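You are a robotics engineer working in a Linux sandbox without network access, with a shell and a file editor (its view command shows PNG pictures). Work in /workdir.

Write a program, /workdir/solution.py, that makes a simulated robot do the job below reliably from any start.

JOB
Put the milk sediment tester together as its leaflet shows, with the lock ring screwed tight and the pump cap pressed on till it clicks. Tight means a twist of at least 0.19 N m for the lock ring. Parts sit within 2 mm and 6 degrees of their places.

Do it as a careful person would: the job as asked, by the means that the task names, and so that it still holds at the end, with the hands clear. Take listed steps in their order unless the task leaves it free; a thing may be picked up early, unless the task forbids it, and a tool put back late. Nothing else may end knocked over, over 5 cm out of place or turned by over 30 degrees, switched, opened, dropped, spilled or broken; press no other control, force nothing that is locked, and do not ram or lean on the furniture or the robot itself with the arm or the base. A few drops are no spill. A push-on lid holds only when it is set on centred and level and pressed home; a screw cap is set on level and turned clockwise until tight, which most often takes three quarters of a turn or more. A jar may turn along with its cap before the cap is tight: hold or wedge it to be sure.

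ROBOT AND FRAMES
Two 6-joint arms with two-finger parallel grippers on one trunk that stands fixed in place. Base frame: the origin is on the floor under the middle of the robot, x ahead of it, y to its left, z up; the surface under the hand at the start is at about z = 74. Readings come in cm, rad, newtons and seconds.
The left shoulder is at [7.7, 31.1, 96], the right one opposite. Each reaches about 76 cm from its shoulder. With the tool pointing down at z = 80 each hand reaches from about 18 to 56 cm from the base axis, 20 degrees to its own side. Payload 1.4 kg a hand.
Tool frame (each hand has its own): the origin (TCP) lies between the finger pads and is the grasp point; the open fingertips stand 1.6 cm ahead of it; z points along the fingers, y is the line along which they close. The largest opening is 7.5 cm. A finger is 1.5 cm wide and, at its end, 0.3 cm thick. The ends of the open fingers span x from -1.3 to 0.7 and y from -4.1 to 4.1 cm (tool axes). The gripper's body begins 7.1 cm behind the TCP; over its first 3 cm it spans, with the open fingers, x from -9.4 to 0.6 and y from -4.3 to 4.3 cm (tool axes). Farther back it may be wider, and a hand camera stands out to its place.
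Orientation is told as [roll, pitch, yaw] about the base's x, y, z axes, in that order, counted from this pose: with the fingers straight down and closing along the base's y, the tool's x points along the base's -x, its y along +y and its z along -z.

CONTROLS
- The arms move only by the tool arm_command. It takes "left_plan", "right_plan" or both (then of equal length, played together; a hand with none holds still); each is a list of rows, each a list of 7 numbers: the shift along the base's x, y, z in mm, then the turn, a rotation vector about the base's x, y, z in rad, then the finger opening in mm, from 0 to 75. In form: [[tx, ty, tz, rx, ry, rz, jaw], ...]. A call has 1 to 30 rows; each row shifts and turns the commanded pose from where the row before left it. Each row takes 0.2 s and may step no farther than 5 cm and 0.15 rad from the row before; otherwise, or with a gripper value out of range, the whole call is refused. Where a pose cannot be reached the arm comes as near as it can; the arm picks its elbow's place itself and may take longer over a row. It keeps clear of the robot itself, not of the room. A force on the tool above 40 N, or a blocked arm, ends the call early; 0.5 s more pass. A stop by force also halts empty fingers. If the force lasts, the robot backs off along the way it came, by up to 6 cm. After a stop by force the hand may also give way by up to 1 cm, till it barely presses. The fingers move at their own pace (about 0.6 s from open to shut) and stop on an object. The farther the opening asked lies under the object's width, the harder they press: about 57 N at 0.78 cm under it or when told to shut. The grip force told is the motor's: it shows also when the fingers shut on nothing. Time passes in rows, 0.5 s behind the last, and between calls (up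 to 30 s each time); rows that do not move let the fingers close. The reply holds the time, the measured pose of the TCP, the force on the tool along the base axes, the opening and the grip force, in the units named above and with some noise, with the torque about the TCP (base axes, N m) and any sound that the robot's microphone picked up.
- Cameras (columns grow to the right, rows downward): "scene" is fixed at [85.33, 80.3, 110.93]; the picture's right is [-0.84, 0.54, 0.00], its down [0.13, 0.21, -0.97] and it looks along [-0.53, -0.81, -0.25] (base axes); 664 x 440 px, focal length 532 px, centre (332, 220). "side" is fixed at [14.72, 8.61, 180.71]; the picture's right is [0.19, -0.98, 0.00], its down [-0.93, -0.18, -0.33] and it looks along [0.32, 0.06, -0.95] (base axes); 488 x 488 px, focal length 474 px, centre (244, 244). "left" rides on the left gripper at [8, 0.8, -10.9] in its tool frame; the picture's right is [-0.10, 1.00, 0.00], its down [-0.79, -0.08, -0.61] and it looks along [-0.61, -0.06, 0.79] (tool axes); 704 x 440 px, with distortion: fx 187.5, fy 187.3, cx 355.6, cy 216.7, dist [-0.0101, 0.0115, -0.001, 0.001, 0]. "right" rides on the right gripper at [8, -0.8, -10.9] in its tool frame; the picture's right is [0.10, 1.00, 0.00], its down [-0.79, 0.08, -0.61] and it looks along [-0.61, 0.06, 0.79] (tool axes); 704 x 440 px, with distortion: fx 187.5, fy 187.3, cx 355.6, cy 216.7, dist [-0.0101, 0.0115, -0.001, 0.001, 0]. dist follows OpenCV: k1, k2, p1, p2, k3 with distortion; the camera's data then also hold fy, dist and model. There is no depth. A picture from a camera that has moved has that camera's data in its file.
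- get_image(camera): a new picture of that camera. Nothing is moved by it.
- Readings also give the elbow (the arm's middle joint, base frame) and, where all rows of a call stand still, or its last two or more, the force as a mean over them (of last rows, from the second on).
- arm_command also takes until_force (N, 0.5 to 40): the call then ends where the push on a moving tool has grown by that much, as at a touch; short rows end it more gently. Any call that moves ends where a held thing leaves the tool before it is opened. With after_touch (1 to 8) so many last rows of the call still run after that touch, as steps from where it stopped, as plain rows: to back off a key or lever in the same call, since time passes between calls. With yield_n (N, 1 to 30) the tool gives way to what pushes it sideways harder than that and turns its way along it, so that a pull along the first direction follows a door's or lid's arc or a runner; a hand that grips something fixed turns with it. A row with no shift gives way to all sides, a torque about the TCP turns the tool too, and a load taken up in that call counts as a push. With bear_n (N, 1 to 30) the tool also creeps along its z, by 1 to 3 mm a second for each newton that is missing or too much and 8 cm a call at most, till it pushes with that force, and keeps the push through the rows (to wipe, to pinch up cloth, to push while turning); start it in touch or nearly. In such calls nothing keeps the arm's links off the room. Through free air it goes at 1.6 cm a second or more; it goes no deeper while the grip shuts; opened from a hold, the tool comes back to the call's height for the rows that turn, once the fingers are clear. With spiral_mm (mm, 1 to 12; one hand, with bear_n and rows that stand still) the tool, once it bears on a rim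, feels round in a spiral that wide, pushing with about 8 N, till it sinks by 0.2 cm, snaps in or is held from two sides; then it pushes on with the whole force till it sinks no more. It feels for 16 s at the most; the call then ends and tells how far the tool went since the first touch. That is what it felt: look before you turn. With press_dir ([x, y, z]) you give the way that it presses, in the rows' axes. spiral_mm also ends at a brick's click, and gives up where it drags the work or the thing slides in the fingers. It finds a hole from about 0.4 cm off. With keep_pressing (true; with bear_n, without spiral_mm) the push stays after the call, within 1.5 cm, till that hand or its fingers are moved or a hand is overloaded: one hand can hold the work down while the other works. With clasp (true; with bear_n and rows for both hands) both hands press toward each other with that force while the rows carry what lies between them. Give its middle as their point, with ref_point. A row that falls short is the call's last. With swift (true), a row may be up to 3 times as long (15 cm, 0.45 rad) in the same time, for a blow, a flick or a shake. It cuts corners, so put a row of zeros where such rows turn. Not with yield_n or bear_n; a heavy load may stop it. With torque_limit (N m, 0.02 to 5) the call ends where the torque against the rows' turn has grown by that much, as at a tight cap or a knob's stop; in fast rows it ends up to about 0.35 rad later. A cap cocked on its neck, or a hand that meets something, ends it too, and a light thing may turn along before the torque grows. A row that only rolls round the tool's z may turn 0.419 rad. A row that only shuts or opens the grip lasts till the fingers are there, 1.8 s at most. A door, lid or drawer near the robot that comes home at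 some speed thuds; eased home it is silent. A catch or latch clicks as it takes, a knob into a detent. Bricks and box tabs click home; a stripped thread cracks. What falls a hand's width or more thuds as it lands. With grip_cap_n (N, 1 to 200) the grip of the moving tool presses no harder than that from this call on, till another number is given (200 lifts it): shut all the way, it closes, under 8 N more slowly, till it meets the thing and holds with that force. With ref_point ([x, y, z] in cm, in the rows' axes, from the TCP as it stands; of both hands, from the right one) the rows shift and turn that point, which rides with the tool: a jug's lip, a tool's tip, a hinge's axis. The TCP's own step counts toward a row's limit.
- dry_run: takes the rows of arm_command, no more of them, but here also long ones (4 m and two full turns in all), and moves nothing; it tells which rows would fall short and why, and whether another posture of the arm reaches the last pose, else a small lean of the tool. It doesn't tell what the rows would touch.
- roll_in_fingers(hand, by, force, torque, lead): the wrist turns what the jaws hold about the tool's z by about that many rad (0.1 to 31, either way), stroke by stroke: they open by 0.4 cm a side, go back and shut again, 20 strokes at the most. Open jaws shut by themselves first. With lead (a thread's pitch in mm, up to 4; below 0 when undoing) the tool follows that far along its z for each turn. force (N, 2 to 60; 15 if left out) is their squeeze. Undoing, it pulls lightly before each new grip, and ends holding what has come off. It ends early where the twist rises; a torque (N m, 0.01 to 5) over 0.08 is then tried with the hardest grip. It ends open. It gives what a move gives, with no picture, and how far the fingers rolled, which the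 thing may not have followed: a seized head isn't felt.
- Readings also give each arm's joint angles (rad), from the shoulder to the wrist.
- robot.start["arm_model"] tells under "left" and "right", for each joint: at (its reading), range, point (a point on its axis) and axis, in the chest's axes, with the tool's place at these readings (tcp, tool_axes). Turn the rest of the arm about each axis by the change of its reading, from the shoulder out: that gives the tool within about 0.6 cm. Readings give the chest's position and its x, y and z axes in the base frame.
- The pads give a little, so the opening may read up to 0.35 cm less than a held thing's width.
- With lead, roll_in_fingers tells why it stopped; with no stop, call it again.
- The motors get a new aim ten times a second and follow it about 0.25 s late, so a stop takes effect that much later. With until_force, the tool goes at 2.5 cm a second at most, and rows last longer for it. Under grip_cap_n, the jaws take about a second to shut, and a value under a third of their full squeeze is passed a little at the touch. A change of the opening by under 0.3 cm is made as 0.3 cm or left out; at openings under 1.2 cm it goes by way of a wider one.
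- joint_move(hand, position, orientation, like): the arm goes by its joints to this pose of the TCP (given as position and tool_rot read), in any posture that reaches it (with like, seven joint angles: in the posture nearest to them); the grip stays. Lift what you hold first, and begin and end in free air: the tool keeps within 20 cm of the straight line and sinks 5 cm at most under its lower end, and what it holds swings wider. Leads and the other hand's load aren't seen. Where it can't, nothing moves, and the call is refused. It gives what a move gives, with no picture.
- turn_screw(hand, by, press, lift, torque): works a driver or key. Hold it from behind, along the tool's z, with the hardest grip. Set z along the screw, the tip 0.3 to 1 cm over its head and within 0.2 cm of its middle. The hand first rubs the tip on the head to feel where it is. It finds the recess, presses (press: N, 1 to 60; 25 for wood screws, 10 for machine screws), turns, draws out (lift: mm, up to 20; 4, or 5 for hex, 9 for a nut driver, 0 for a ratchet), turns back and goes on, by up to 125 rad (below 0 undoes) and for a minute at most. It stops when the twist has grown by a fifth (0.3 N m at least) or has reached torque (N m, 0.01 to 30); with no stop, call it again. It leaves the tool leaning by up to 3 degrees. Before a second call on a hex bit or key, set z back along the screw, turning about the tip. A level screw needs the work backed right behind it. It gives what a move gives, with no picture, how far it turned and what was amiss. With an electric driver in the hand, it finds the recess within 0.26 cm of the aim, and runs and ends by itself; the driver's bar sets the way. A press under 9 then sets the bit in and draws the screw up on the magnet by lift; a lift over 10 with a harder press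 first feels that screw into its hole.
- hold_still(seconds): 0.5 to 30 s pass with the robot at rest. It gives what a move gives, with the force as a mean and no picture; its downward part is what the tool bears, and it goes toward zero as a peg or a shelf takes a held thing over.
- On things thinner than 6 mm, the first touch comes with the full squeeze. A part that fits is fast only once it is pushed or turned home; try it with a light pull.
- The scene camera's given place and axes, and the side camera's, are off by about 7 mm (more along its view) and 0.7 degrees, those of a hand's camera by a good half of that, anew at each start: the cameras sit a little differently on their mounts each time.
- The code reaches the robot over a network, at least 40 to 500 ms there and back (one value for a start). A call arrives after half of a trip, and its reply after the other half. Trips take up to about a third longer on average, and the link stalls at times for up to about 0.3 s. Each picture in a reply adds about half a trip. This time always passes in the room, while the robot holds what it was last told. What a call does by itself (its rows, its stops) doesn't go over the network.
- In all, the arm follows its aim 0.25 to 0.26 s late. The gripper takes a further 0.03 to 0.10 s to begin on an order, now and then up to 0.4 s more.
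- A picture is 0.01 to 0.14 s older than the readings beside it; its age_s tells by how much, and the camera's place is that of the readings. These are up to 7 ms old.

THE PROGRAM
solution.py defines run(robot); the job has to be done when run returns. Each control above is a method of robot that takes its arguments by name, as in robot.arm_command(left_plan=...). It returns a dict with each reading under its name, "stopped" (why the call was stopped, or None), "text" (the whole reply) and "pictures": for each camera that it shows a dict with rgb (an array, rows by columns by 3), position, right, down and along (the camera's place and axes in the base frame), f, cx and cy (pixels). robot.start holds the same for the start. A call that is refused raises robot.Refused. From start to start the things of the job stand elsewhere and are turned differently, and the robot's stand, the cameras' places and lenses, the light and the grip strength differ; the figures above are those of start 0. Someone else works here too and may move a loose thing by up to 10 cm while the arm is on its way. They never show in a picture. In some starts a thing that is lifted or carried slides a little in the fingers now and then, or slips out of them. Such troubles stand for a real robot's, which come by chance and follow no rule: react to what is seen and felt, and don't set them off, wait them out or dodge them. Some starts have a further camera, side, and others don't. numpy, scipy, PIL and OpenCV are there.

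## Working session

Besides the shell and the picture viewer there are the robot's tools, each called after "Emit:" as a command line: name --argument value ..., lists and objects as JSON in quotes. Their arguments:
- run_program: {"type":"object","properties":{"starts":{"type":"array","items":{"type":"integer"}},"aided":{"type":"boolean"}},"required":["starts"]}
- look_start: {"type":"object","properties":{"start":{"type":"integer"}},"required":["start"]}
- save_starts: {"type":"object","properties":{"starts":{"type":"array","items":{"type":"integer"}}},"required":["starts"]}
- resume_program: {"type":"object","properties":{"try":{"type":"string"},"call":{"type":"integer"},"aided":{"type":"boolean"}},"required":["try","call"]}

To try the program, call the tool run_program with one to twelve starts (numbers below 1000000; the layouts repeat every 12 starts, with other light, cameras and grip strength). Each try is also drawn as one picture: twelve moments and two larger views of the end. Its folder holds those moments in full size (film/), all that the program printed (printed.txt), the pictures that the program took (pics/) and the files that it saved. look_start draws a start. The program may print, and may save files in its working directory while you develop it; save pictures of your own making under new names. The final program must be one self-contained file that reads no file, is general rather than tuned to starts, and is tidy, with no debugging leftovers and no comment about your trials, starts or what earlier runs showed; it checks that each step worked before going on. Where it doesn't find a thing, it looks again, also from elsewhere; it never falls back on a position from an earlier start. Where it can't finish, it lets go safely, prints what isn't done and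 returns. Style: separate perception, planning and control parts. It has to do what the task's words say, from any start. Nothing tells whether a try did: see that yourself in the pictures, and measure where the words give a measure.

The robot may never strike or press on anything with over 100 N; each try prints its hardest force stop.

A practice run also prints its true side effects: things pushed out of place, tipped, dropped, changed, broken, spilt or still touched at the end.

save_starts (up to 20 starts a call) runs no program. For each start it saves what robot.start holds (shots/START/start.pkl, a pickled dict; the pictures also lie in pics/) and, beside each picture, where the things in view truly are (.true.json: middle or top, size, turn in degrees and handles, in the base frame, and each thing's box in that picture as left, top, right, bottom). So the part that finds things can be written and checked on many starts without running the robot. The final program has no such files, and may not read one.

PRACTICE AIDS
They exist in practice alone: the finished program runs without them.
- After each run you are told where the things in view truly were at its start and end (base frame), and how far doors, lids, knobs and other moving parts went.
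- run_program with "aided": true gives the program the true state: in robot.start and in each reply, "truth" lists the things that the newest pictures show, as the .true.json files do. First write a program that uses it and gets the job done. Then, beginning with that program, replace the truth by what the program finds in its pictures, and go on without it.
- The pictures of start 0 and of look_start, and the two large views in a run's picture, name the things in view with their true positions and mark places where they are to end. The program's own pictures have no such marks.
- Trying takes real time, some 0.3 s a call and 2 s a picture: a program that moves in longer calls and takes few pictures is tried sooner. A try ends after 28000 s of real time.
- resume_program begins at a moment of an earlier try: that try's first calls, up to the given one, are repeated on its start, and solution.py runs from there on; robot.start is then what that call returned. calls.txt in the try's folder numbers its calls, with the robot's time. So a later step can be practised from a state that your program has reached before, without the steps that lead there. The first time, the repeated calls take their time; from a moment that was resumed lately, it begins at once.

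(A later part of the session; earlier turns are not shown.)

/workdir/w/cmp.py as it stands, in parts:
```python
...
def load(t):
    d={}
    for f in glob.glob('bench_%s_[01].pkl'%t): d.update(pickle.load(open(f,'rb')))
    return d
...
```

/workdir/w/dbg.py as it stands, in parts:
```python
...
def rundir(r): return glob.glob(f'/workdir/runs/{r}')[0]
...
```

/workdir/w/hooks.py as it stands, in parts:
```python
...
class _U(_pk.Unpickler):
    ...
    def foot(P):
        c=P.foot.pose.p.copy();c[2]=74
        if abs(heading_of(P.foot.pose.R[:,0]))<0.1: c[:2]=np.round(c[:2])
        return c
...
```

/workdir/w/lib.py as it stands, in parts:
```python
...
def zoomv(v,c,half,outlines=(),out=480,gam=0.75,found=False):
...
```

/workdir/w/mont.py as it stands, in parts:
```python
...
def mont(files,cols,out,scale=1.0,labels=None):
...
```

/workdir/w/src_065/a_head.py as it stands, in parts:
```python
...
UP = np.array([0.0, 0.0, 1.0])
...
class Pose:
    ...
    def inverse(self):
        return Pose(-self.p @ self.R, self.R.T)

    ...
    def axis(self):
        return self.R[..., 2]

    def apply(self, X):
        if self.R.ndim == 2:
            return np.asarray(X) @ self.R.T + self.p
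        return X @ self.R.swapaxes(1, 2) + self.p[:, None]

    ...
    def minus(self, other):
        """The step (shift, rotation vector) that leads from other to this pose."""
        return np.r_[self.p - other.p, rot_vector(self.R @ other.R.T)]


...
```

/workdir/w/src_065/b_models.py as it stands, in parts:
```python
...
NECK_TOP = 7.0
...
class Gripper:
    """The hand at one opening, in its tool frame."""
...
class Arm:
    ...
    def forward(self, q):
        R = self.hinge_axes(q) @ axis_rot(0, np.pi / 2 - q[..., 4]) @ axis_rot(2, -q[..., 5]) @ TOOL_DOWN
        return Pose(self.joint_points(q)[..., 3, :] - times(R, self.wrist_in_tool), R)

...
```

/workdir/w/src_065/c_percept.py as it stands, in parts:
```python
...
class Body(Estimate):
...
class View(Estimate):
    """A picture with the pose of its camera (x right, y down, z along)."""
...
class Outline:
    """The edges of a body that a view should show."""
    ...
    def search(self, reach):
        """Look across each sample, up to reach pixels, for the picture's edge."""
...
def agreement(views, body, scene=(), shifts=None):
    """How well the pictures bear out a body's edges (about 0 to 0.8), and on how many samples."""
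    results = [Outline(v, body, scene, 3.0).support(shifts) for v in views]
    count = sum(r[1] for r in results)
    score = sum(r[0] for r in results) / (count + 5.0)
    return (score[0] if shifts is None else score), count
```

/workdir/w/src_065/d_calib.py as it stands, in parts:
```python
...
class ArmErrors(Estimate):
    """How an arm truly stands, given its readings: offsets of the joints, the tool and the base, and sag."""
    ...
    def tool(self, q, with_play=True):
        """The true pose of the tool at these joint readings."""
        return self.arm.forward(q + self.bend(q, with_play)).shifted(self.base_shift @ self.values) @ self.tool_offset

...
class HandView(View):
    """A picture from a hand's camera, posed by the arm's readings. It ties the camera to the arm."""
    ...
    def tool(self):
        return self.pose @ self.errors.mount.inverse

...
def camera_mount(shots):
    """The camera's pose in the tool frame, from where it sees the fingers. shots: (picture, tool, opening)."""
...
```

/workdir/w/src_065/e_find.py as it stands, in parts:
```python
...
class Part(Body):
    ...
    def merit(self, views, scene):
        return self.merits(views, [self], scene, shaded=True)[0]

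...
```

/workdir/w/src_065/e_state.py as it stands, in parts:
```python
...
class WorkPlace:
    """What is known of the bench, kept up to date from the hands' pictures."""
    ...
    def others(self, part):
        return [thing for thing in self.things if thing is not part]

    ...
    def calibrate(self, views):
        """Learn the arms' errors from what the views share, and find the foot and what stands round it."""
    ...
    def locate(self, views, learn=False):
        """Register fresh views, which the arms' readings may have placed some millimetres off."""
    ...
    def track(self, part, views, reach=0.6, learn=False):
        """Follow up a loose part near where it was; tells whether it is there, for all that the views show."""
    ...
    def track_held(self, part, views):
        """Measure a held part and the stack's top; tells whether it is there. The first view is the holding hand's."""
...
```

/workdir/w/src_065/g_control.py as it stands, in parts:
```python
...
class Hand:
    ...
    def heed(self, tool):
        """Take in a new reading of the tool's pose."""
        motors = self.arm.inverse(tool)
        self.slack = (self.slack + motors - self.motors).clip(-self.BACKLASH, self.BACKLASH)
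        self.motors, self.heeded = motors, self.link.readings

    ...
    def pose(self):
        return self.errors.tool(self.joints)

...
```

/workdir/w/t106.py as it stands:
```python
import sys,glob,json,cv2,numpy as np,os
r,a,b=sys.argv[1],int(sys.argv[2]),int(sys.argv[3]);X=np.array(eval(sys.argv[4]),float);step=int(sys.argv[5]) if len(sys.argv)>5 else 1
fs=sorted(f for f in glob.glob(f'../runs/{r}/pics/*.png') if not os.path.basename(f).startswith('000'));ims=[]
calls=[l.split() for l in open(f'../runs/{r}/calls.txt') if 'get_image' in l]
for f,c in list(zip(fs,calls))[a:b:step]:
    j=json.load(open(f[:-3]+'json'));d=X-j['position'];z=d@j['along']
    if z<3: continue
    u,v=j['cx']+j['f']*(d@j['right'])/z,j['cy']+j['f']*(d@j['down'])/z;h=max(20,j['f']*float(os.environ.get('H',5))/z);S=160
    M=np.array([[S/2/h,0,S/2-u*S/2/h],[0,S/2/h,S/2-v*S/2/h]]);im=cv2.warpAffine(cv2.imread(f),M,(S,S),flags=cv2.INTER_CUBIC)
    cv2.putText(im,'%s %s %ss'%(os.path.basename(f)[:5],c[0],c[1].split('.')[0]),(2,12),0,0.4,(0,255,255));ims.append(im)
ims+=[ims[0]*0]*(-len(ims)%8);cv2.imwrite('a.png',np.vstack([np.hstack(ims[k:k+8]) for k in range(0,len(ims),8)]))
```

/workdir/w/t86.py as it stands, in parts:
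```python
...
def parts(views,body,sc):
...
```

View /workdir/w/a.png

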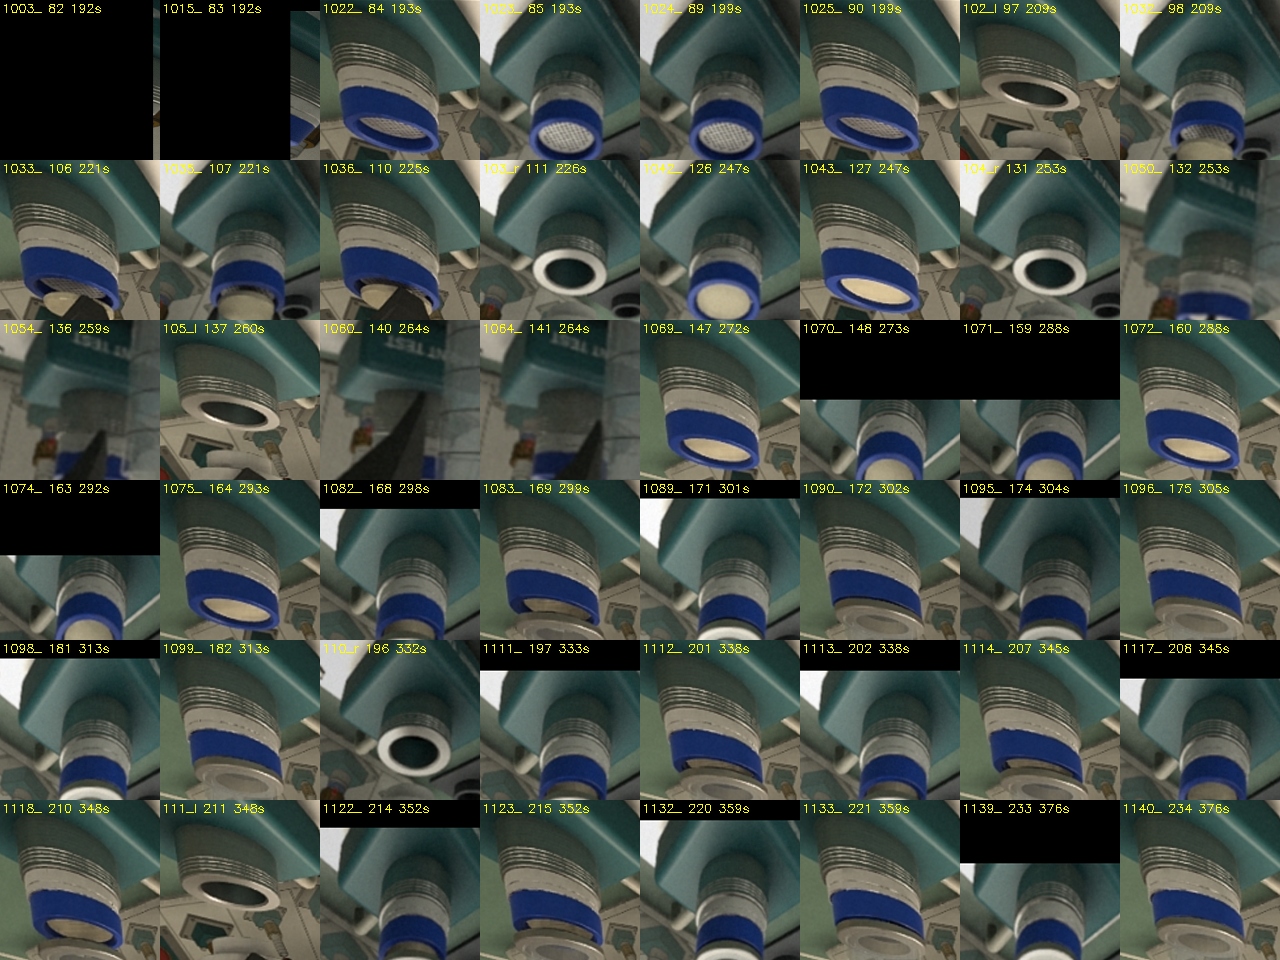

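```bash
cd /workdir/w; sed -i "s/if not os.path.basename(f).startswith('000'));ims/if not os.path.basename(f).startswith('000'));fs.sort(key=lambda f:int(os.path.basename(f).split('_')[0]));ims/; s/flags=cv2.INTER_CUBIC)/flags=cv2.INTER_CUBIC)[::-1,::-1].copy()/" t106.py; python3 t106.py 065_start308 20 68 "(57,-5,81.5)"; cp a.png b.png; python3 t106.py 065_start308 84 148 "(57,-5,82.5)"
```

```text
(no output)
```

View /workdir/w/b.png

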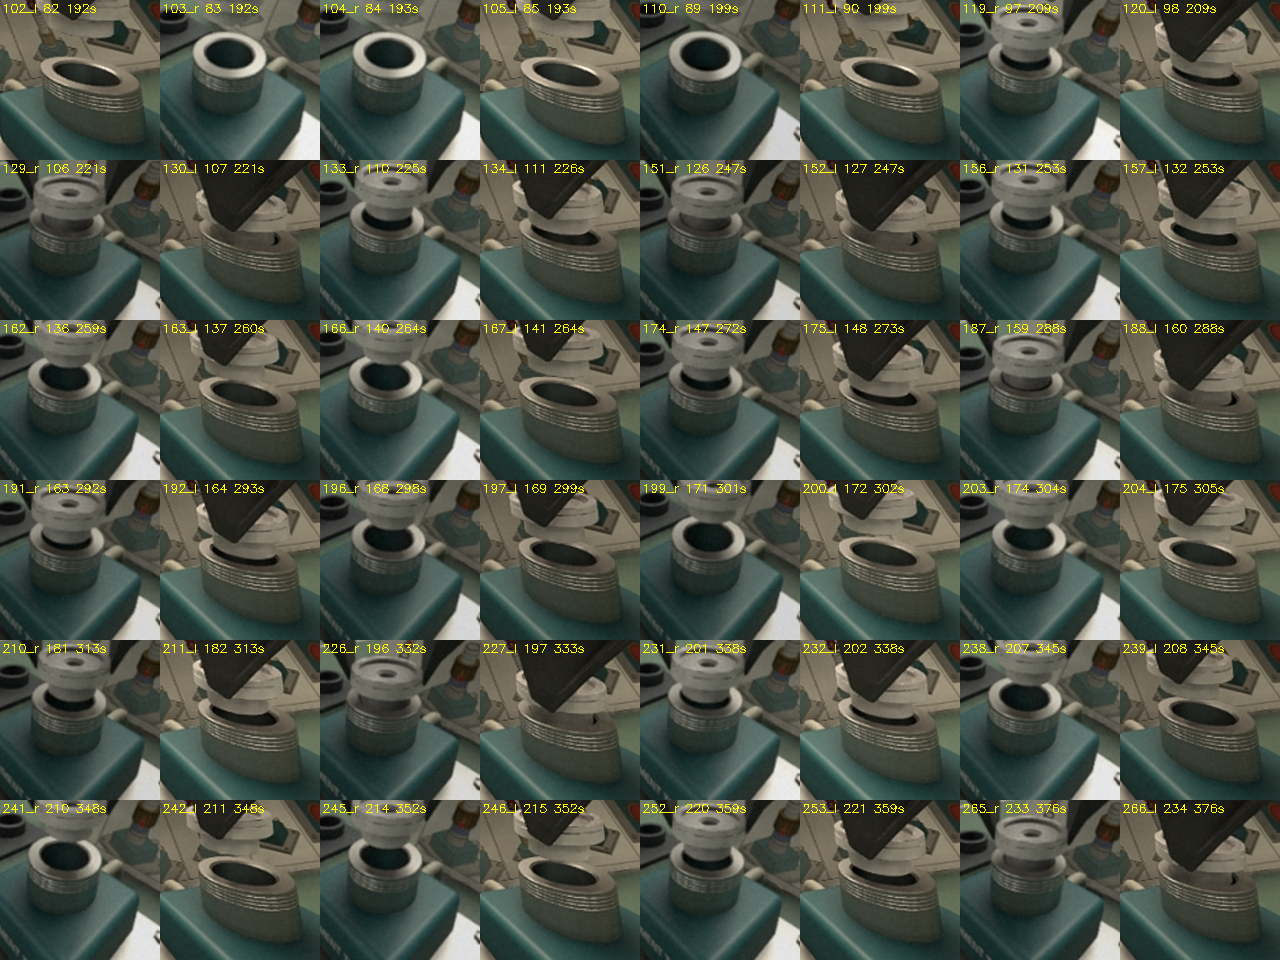

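View /workdir/w/a.png

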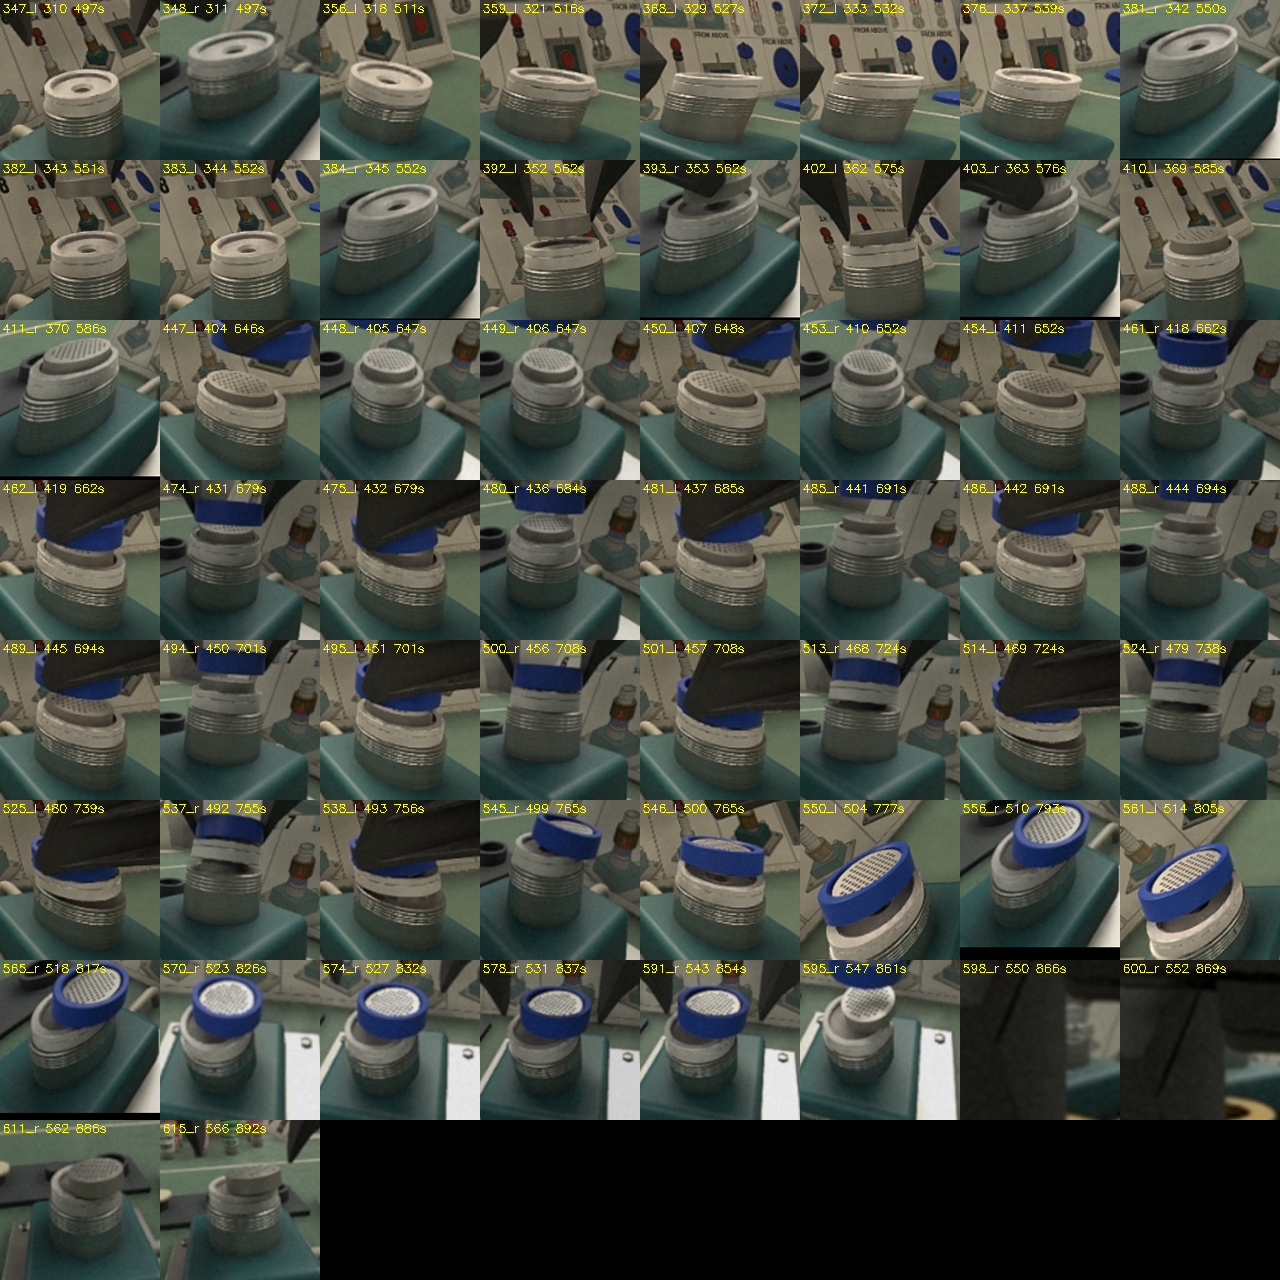

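```bash
cd /workdir/w; export OMP_NUM_THREADS=1 OPENBLAS_NUM_THREADS=1; cat > t107.py <<'EOF'
from dbg import *
import json
def setup(r,ref):
    global A,PICS
    A=loads(pickle.load(open(sorted(glob.glob(rundir(ref)+'/ck_*.pkl'),key=lambda f:int(f.split('_')[-1][:-4]))[0],'rb'))[0])
    fs=sorted((f for f in glob.glob(rundir(r)+'/pics/*.png') if not os.path.basename(f).startswith('000')),key=lambda f:int(os.path.basename(f).split('_')[0]))
    calls=[int(l.split()[0]) for l in open(rundir(r)+'/calls.txt') if 'get_image' in l];PICS=dict(zip(calls,fs));return A
def pic(f):
    j=json.load(open(f[:-3]+'json'));j['rgb']=cv2.imread(f)[:,:,::-1].copy();return j
def hand_of(c): return A.hands['right' in PICS[c]]
def prep(c):
    h=hand_of(c);p=pic(PICS[c]);h.heed(View(p).pose@h.stated_mount.inverse);return h,p
def view(c,op,oop):
    h,p=prep(c);return HandView(p,h.errors,h.motors-h.slack,Gripper(op),[Body(Gripper(oop),h.other.errors.tool(h.other.motors))])
if __name__=='__main__':
    setup('065_start308','066_start308');R=A.place
    print('ref',R.foot.pose.p,*[h.errors.values[:6]*57.3 for h in A.hands])
    ref=[h.errors for h in A.hands]
    for h,c in zip(A.hands,(3,7)):
        h.errors=ArmErrors(h.arm,h.stated_mount);p0=pic(rundir('065_start308')+'/pics/000_%s.png'%h.name);h_,p=prep(c)
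        h.errors.mount=camera_mount([(p0,*h.first_shot[1:]),(p,h.arm.forward(h.motors),1.5)])
        print('mount diff',h.errors.mount.minus(ref[h.name=='right'].mount)*[10,10,10,57,57,57])
    cs=[c for c in PICS if 7<c<=45];V=[view(c,1.5,1.5) for c in cs];P=WorkPlace();P.calibrate(V)
    print('own',P.foot.pose.p,*[h.errors.values[:6]*57.3 for h in A.hands])
    for p,q in zip(P.parts,R.parts): p.pose=q.pose
    ins=P.parts[0];P.search(ins,V);print([(c,os.path.basename(f)) for c,f in PICS.items() if 45<c<90])
    for c,reach in((59,1.5),(63,.6),(73,.3)):
        v=view(c,6,1.5);print(c,P.track(ins,[v],reach,learn=reach>.5),ins.middle)
    ins.in_hand=v.tool.inverse@ins.pose;ins.doubt=.6;print(P.track_held(ins,[view(77,4.44,1.5)]),ins.in_hand.p)
    prep(83);P.locate([view(82,1.5,4.44),view(83,4.44,1.5)],learn=True)
    cs=[c for c in PICS if 84<=c<=234]
    for a,b in zip(cs[::2],cs[1::2]):
        prep(b);vs=[view(a,4.44,1.5),view(b,1.5,4.44)];p0=[v.pose.p.copy() for v in vs];ok=P.track_held(ins,vs)
        print(a,ok,'off',10*(ins.pose.p-P.foot.pose.apply(UP*NECK_TOP)),'axis',57*ins.pose.axis[:2],'in hand',ins.in_hand.p,[round(ins.merit([v],P.others(ins)),2) for v in vs],[round(agreement([v],P.foot,P.things)[0],2) for v in vs],*[np.round(10*(v.pose.p-p),1) for v,p in zip(vs,p0)])
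        if a in(106,159): 
            globals().setdefault('ims',[]).extend(zoomv(v,ins.pose.p,4,[Outline(v,b_,P.things) for b_ in P.things],400) for v in vs)
    mont(ims,4,'a.png')
EOF
python3 t107.py; grep -A14 "PLAN drain" ../runs/066_start308/log.txt | cut -c1-170
```

```text
ref [56.9  -5.04 73.95] [ 0.54  0.25  0.01 -0.44  1.76  4.25] [-0.29 -0.25  0.04  5.04  0.01 -3.3 ]
mount diff [ 0.  0.  0.  0. -0.  0.]
mount diff [-0.   -0.01 -0.01 -0.    0.   -0.  ]
own [56.69 -4.97 73.94] [ 0.29  0.21  0.24 -0.55  1.84  4.01] [-0.06  0.21  0.24  4.66 -0.06 -3.09]
[(50, '064_left.png'), (54, '069_right.png'), (59, '075_right.png'), (63, '080_right.png'), (73, '091_right.png'), (77, '096_right.png'), (82, '102_left.png'), (83, '103_right.png'), (84, '104_right.png'), (85, '105_left.png'), (89, '110_right.png')]
59 True [46.18 14.66 75.16]
63 True [46.06 14.6  75.16]
73 True [46.27 14.74 75.17]
True [1.34 0.08 2.78]
84 True off [-2.72  2.24 28.39] axis [-1.   -2.26] in hand [1.43 0.04 2.4 ] [np.float64(0.85), np.float64(0.46)] [np.float64(0.72), np.float64(0.74)] [-0.  -0.   0.2] [0.1 0.  0. ]
89 True off [ 1.32  0.56 30.24] axis [0.64 0.53] in hand [1.43 0.05 2.39] [np.float64(0.83), np.float64(0.43)] [np.float64(0.75), np.float64(0.73)] [-0.2  0.7  0.7] [-0.1 -0.2 -0.1]
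97 True off [0.59 1.39 3.01] axis [0.04 0.76] in hand [1.41 0.03 2.48] [np.float64(0.91), np.float64(0.37)] [np.float64(0.63), np.float64(0.66)] [-1.   0.  -0.1] [0.  0.2 0.3]
106 True off [ 0.82  0.15 -2.57] axis [-0.16  1.31] in hand [ 1.4  -0.01  2.47] [np.float64(0.82), np.float64(0.29)] [np.float64(0.57), np.float64(0.56)] [ 0.1 -0.4  0.2] [-0.1 -0.3 -0.2]
110 True off [2.3  0.34 4.89] axis [0.51 1.42] in hand [1.45 0.02 2.4 ] [np.float64(0.86), np.float64(0.59)] [np.float64(0.65), np.float64(0.67)] [0.7 0.1 0. ] [ 0.  -0.2 -0.2]
126 True off [ 1.59  0.02 -1.56] axis [-0.66  1.34] in hand [1.44 0.   2.42] [np.float64(0.82), np.float64(0.67)] [np.float64(0.56), np.float64(0.55)] [ 0.4  0.4 -0.1] [-0.1  0.   0.1]
131 True off [-0.89 -0.91  6.53] axis [0.37 1.48] in hand [1.43 0.01 2.42] [np.float64(0.88), np.float64(0.5)] [np.float64(0.65), np.float64(0.66)] [-0.5  0.1 -0.1] [-0.  -0.1 -0.1]
136 True off [ 2.62  1.82 11.79] axis [-0.32  1.17] in hand [1.38 0.04 2.49] [np.float64(0.88), np.float64(0.24)] [np.float64(0.66), np.float64(0.68)] [-0.6 -0.4 -0.1] [-0.1 -0.1  0.1]
140 True off [ 0.88  0.67 15.73] axis [0.88 1.23] in hand [1.42 0.04 2.4 ] [np.float64(0.86), np.float64(0.67)] [np.float64(0.69), np.float64(0.7)] [0.7 0.5 0. ] [-0.  0.  0.]
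147 True off [1.26 1.25 4.54] axis [0.23 0.6 ] in hand [1.44 0.04 2.4 ] [np.float64(0.88), np.float64(0.63)] [np.float64(0.65), np.float64(0.64)] [-0.3  0.3  0.8] [-0. -0. -0.]
159 True off [ 1.25  0.87 -1.9 ] axis [-0.39  1.34] in hand [ 1.39 -0.    2.47] [np.float64(0.85), np.float64(0.26)] [np.float64(0.61), np.float64(0.6)] [-0.5 -0.3 -0.5] [-0.  -0.   0.1]
163 True off [-0.81 -0.61  4.11] axis [0.72 1.7 ] in hand [1.42 0.02 2.43] [np.float64(0.87), np.float64(0.6)] [np.float64(0.62), np.float64(0.66)] [ 0.7  0.1 -0.1] [-0. -0. -0.]
168 True off [ 2.99  1.55 11.95] axis [-0.39  0.53] in hand [1.41 0.05 2.39] [np.float64(0.82), np.float64(0.54)] [np.float64(0.67), np.float64(0.68)] [0.1 0.1 0. ] [-0.  -0.1 -0.1]
171 True off [ 3.28  1.7  15.89] axis [0.9  0.78] in hand [1.42 0.05 2.4 ] [np.float64(0.84), np.float64(0.54)] [np.float64(0.7), np.float64(0.7)] [-0.1  0.   0.1] [-0.  -0.  -0.1]
174 True off [-0.51  1.   13.63] axis [ 0.66 -0.14] in hand [1.43 0.04 2.41] [np.float64(0.83), np.float64(0.5)] [np.float64(0.68), np.float64(0.7)] [-0.3  0.3 -0.1] [-0.   0.   0.1]
181 True off [2.28 1.15 5.33] axis [-2.69 -1.4 ] in hand [1.28 0.04 2.44] [np.float64(0.72), np.float64(0.52)] [np.float64(0.64), np.float64(0.66)] [-0.6  0.1  0.5] [-0.  0.  0.]
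196 True off [ 0.44  0.01 -2.89] axis [-0.33  0.43] in hand [1.41 0.02 2.45] [np.float64(0.82), np.float64(0.41)] [np.float64(0.57), np.float64(0.56)] [0.2 0.  0.1] [ 0. -0. -0.]
201 True off [0.22 0.46 4.07] axis [-1.76 -0.36] in hand [1.27 0.03 2.5 ] [np.float64(0.79), np.float64(0.57)] [np.float64(0.65), np.float64(0.66)] [-0.5 -0.2 -0.4] [-0.  -0.  -0.1]
207 True off [ 5.    2.57 12.75] axis [-1.11  0.32] in hand [1.43 0.02 2.43] [np.float64(0.9), np.float64(0.56)] [np.float64(0.69), np.float64(0.68)] [0.8 0.8 0.2] [ 0.  -0.1 -0. ]
210 True off [ 4.72  2.18 15.43] axis [0.01 0.74] in hand [1.45 0.01 2.39] [np.float64(0.85), np.float64(0.86)] [np.float64(0.7), np.float64(0.69)] [ 0.1  0.1 -0.2] [-0.1  0.  -0. ]
214 True off [ 0.05  0.76 13.23] axis [ 0.29 -0.1 ] in hand [1.42 0.05 2.41] [np.float64(0.85), np.float64(0.47)] [np.float64(0.68), np.float64(0.69)] [-0.2 -0.1  0.2] [0. 0. 0.]
220 True off [0.06 0.92 5.44] axis [ 0.13 -0.06] in hand [1.42 0.05 2.43] [np.float64(0.87), np.float64(0.63)] [np.float64(0.65), np.float64(0.66)] [-0.1  0.1  0.6] [ 0. -0. -0.]
233 True off [ 0.31  0.16 -2.46] axis [0.68 0.75] in hand [1.43 0.02 2.43] [np.float64(0.79), np.float64(0.38)] [np.float64(0.58), np.float64(0.56)] [-0.2 -0.4 -0.4] [-0.   0.   0.1]
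[54 121s] PLAN drain insert cost 0.1 right hd 66 tilt 35 stage None
[59 136s] #9 track drain insert True 1.21  est-true [-0.4 -0.1  0.8] tilt 0/0
[63 141s] #10 track drain insert True 1.14  est-true [-0.3 -0.2  0.8] tilt 0/0
[71 152s] #11 track drain insert True 0.99  est-true [0.3 0.6 0.7] tilt 0/0
[73 157s] shut right 4.42
[75 160s] #12 held drain  0.77 off [-108.1  198.5  -34.5] tilt 2.6/0  est-true [-1.9  1.6 -1.6] tilt 3/0 in hand [1.41 0.03 3.14]
[83 172s] #13 held drain  0.86 off [-7.4  6.  41.7] tilt 2.9/2 true off [-8.   6.  41.5] in hand [1.51 0.05 2.61]
[88 179s] #14 held drain  0.86 off [ 1.7  0.1 42.3] tilt 1.2/2 true off [ 2.   1.  41.5] in hand [1.53 0.05 2.64]
[95 188s] #15 held drain  0.94 off [ 0.6 -0.7 17.2] tilt 1.4/2 true off [ 1.   0.  16.5] in hand [1.55 0.03 2.61]
[111 209s] #16 held drain  0.67 off [ 1.3  1.3 10.7] tilt 2.2/1 true off [ 1.   1.  10.5] in hand [1.38 0.02 2.62]
[115 214s] #17 held drain  0.93 off [ 1.5  0.7 16.2] tilt 1.9/2 true off [ 2.   2.  15.5] in hand [1.57 0.04 2.57]
[129 232s] #18 held drain  0.91 off [ 1.4  1.1 11.7] tilt 1.8/2 true off [ 1.   2.  11.5] in hand [1.56 0.05 2.58]
[133 236s] #19 held drain  0.90 off [ 1.4  1.2 16.8] tilt 2.2/2 true off [ 1.   2.  16.5] in hand [1.55 0.04 2.6 ]
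[149 257s] #20 held drain  0.92 off [ 0.9 -0.   8.9] tilt 3.2/5 true off [0.  0.  8.5] in hand [1.44 0.06 2.54]
[154 263s] #21 held drain  0.87 off [ 2.3  0.8 16.2] tilt 3.4/5 true off [ 2.   1.  15.5] in hand [1.4  0.05 2.58]
```

View /workdir/w/a.png

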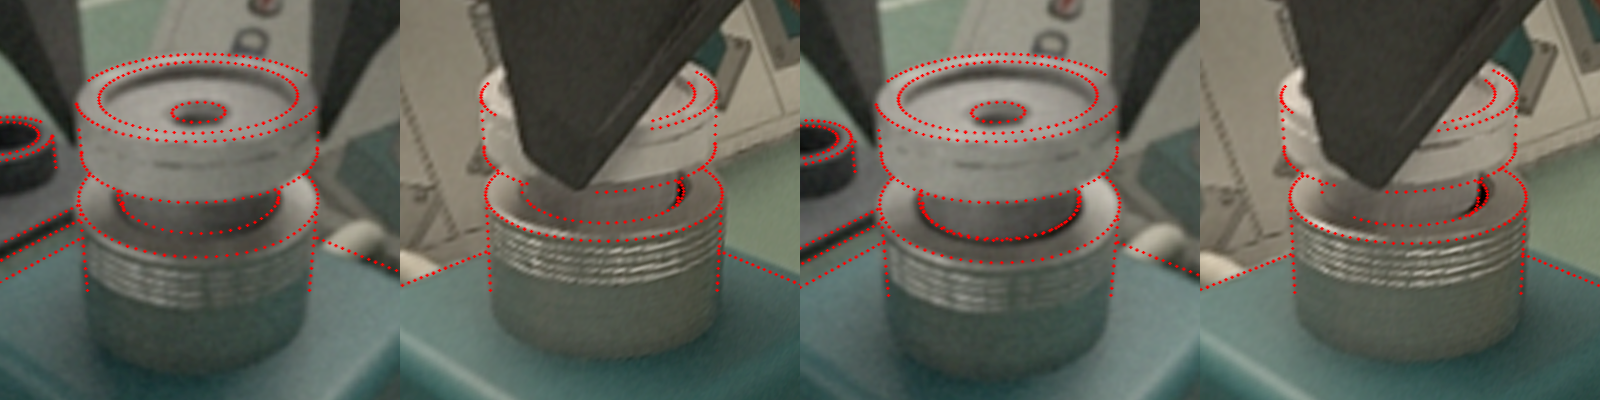

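```bash
cd /workdir && cmp solution.py runs/065_start308/solution.py && cmp solution.py w/fallback_065.py && echo same && wc -l solution.py && python3 -c "import ast;ast.parse(open('solution.py').read());print('parses')" && grep -n "open(\|pickle\|imwrite\|\.save(\|truth" solution.py; ls runs | tail -30; ls src w | head -150
```

```text
same
2645 solution.py
parses
063_start284
063_start285
063_start286
063_start287
064_start278
064_start288
064_start289
064_start290
064_start291
064_start292
064_start293
064_start295
064_start296
064_start297
064_start298
064_start299
065_start300
065_start301
065_start302
065_start303
065_start304
065_start305
065_start306
065_start307
065_start308
065_start309
065_start310
065_start311
066_start308
066_start311
src:
a_head.py
b_models.py
c_percept.py
d_calib.py
e_find.py
e_state.py
f_plan.py
g_control.py
h_job.py

w:
__pycache__
a.png
b.png
bench.py
bench_new0.log
bench_new1.log
bench_new_0.pkl
bench_new_1.pkl
bench_old0.log
bench_old1.log
bench_old_0.pkl
bench_old_1.pkl
build.sh
cache
carries0.pkl
carries1.pkl
cmp.py
crop.py
dbg.py
dev.py
e1.py
e2.py
e3.py
e4.py
e5.py
ed.py
fallback_044.py
fallback_062.py
fallback_064.py
fallback_065.py
fing.py
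fitk.py
geo1.py
geo2.py
hooks.py
kba.py
kin.py
lib.py
mech.py
mont.py
new_b.txt
new_l.txt
o1
o1.txt
o2
o2.txt
off.py
old_b.txt
old_l.txt
ortho.py
plot.py
reg.py
right.png
scen.py
scene.png
sfm.py
side.png
src_062
src_063b
src_064
src_065
src_before_lines
src_pre
t1.py
t10.py
t100.py
t101.py
t102.py
t103.py
t104.py
t105.py
t106.py
t107.py
t11.py
t12.py
t13.py
t14.py
t15.py
t16.py
t17.py
t2.py
t20.py
t21.py
t22.py
t23.py
t24.py
t25.py
t26.py
t27.py
t28.py
t29.py
t3.py
t30.py
t31.py
t32.py
t33.py
t34.py
t35.py
t36.py
t37.py
t38.py
t39.py
t4.py
t40.py
t41.py
t42.py
t43.py
t44.py
t45.py
t46.py
t47.py
t48.py
t49.py
t5.py
t50.py
t51.py
t6.py
t60.py
t61.py
t62.py
t63.py
t64.py
t65.py
t66.py
t67.py
t68.py
t69.py
t7.py
t70.py
t71.py
t72.py
t73.py
t74.py
t75.py
t76.py
t77.py
t8.py
t80.py
```

```bash
cd /workdir && ls runs/065_start306 && cat runs/065_start306/printed.txt
```

```text
calls.txt
film
film.png
pics
printed.txt
solution.py
the seal ring lies threaded on the drain tube, and can't be taken off it without force
Not done: seal ring, filter pad, tester barrel, lock ring, pump cap
```

View /workdir/runs/065_start306/film.png

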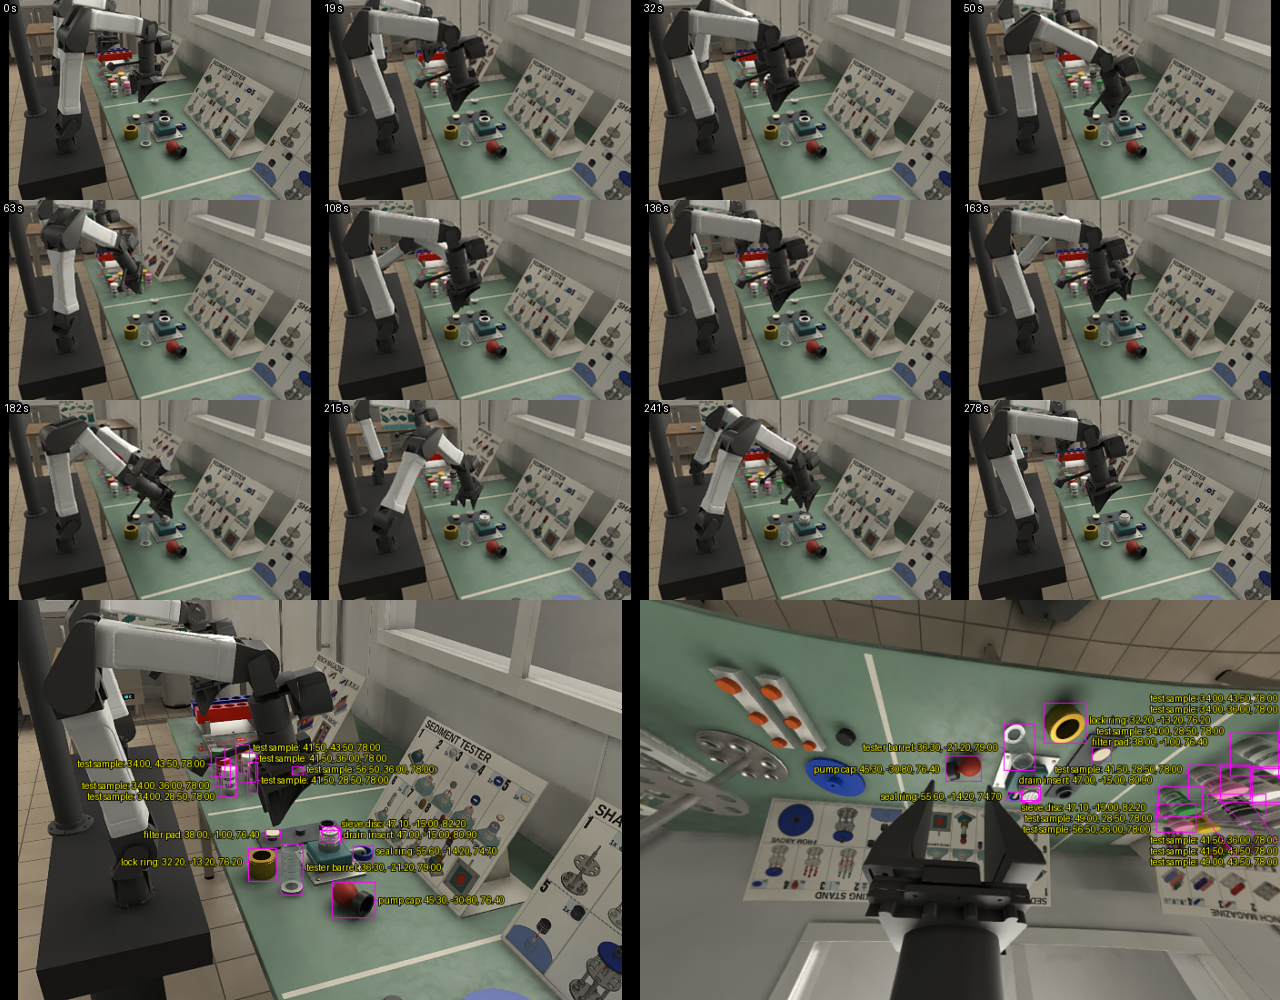

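```bash
cd /workdir && ls runs/065_start306/pics | head -80; ls runs | grep -E "start(6|18|30|42|54|66|78|90|102|114|126|138|150|162|174|186|198|210|222|234|246|258|270|282|294|306)$"; ls shots; wc -l src/*; cat w/build.sh
```

```text
000_left.json
000_left.png
000_right.json
000_right.png
000_scene.json
000_scene.png
000_side.json
000_side.png
004_left.json
004_left.png
009_right.json
009_right.png
014_left.json
014_left.png
018_left.json
018_left.png
021_left.json
021_left.png
025_left.json
025_left.png
029_left.json
029_left.png
032_left.json
032_left.png
037_right.json
037_right.png
041_right.json
041_right.png
045_right.json
045_right.png
048_right.json
048_right.png
052_right.json
052_right.png
055_right.json
055_right.png
063_left.json
063_left.png
068_right.json
068_right.png
077_left.json
077_left.png
080_left.json
080_left.png
085_left.json
085_left.png
089_left.json
089_left.png
095_right.json
095_right.png
096_left.json
096_left.png
097_left.json
097_left.png
098_right.json
098_right.png
106_left.json
106_left.png
107_right.json
107_right.png
117_left.json
117_left.png
118_right.json
118_right.png
125_left.json
125_left.png
126_right.json
126_right.png
133_right.json
133_right.png
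136_right.json
136_right.png
141_right.json
141_right.png
146_right.json
146_right.png
154_left.json
154_left.png
155_right.json
155_right.png
020_start6
021_start6
032_start6
033_start126
034_start6
043_start138
055_start6
062_start270
065_start306
0
1
10
11
12
13
14
15
16
17
18
19
2
3
4
5
6
7
8
9
   154 src/a_head.py
   376 src/b_models.py
   242 src/c_percept.py
   183 src/d_calib.py
   352 src/e_find.py
   251 src/e_state.py
   393 src/f_plan.py
   214 src/g_control.py
   480 src/h_job.py
  2645 total
#!/bin/bash
# build.sh final | dev [resume checkpoint] [extra file]
cd /workdir
cat src/*.py > solution.py
if [ "$1" = dev ]; then
  cat w/hooks.py >> solution.py
  [ -n "$3" ] && cat "$3" >> solution.py
  if [ -n "$2" ]; then echo "def run(robot): _run(robot,'$2')" >> solution.py; else echo "def run(robot): _run(robot)" >> solution.py; fi
fi
python3 -m py_compile solution.py
```

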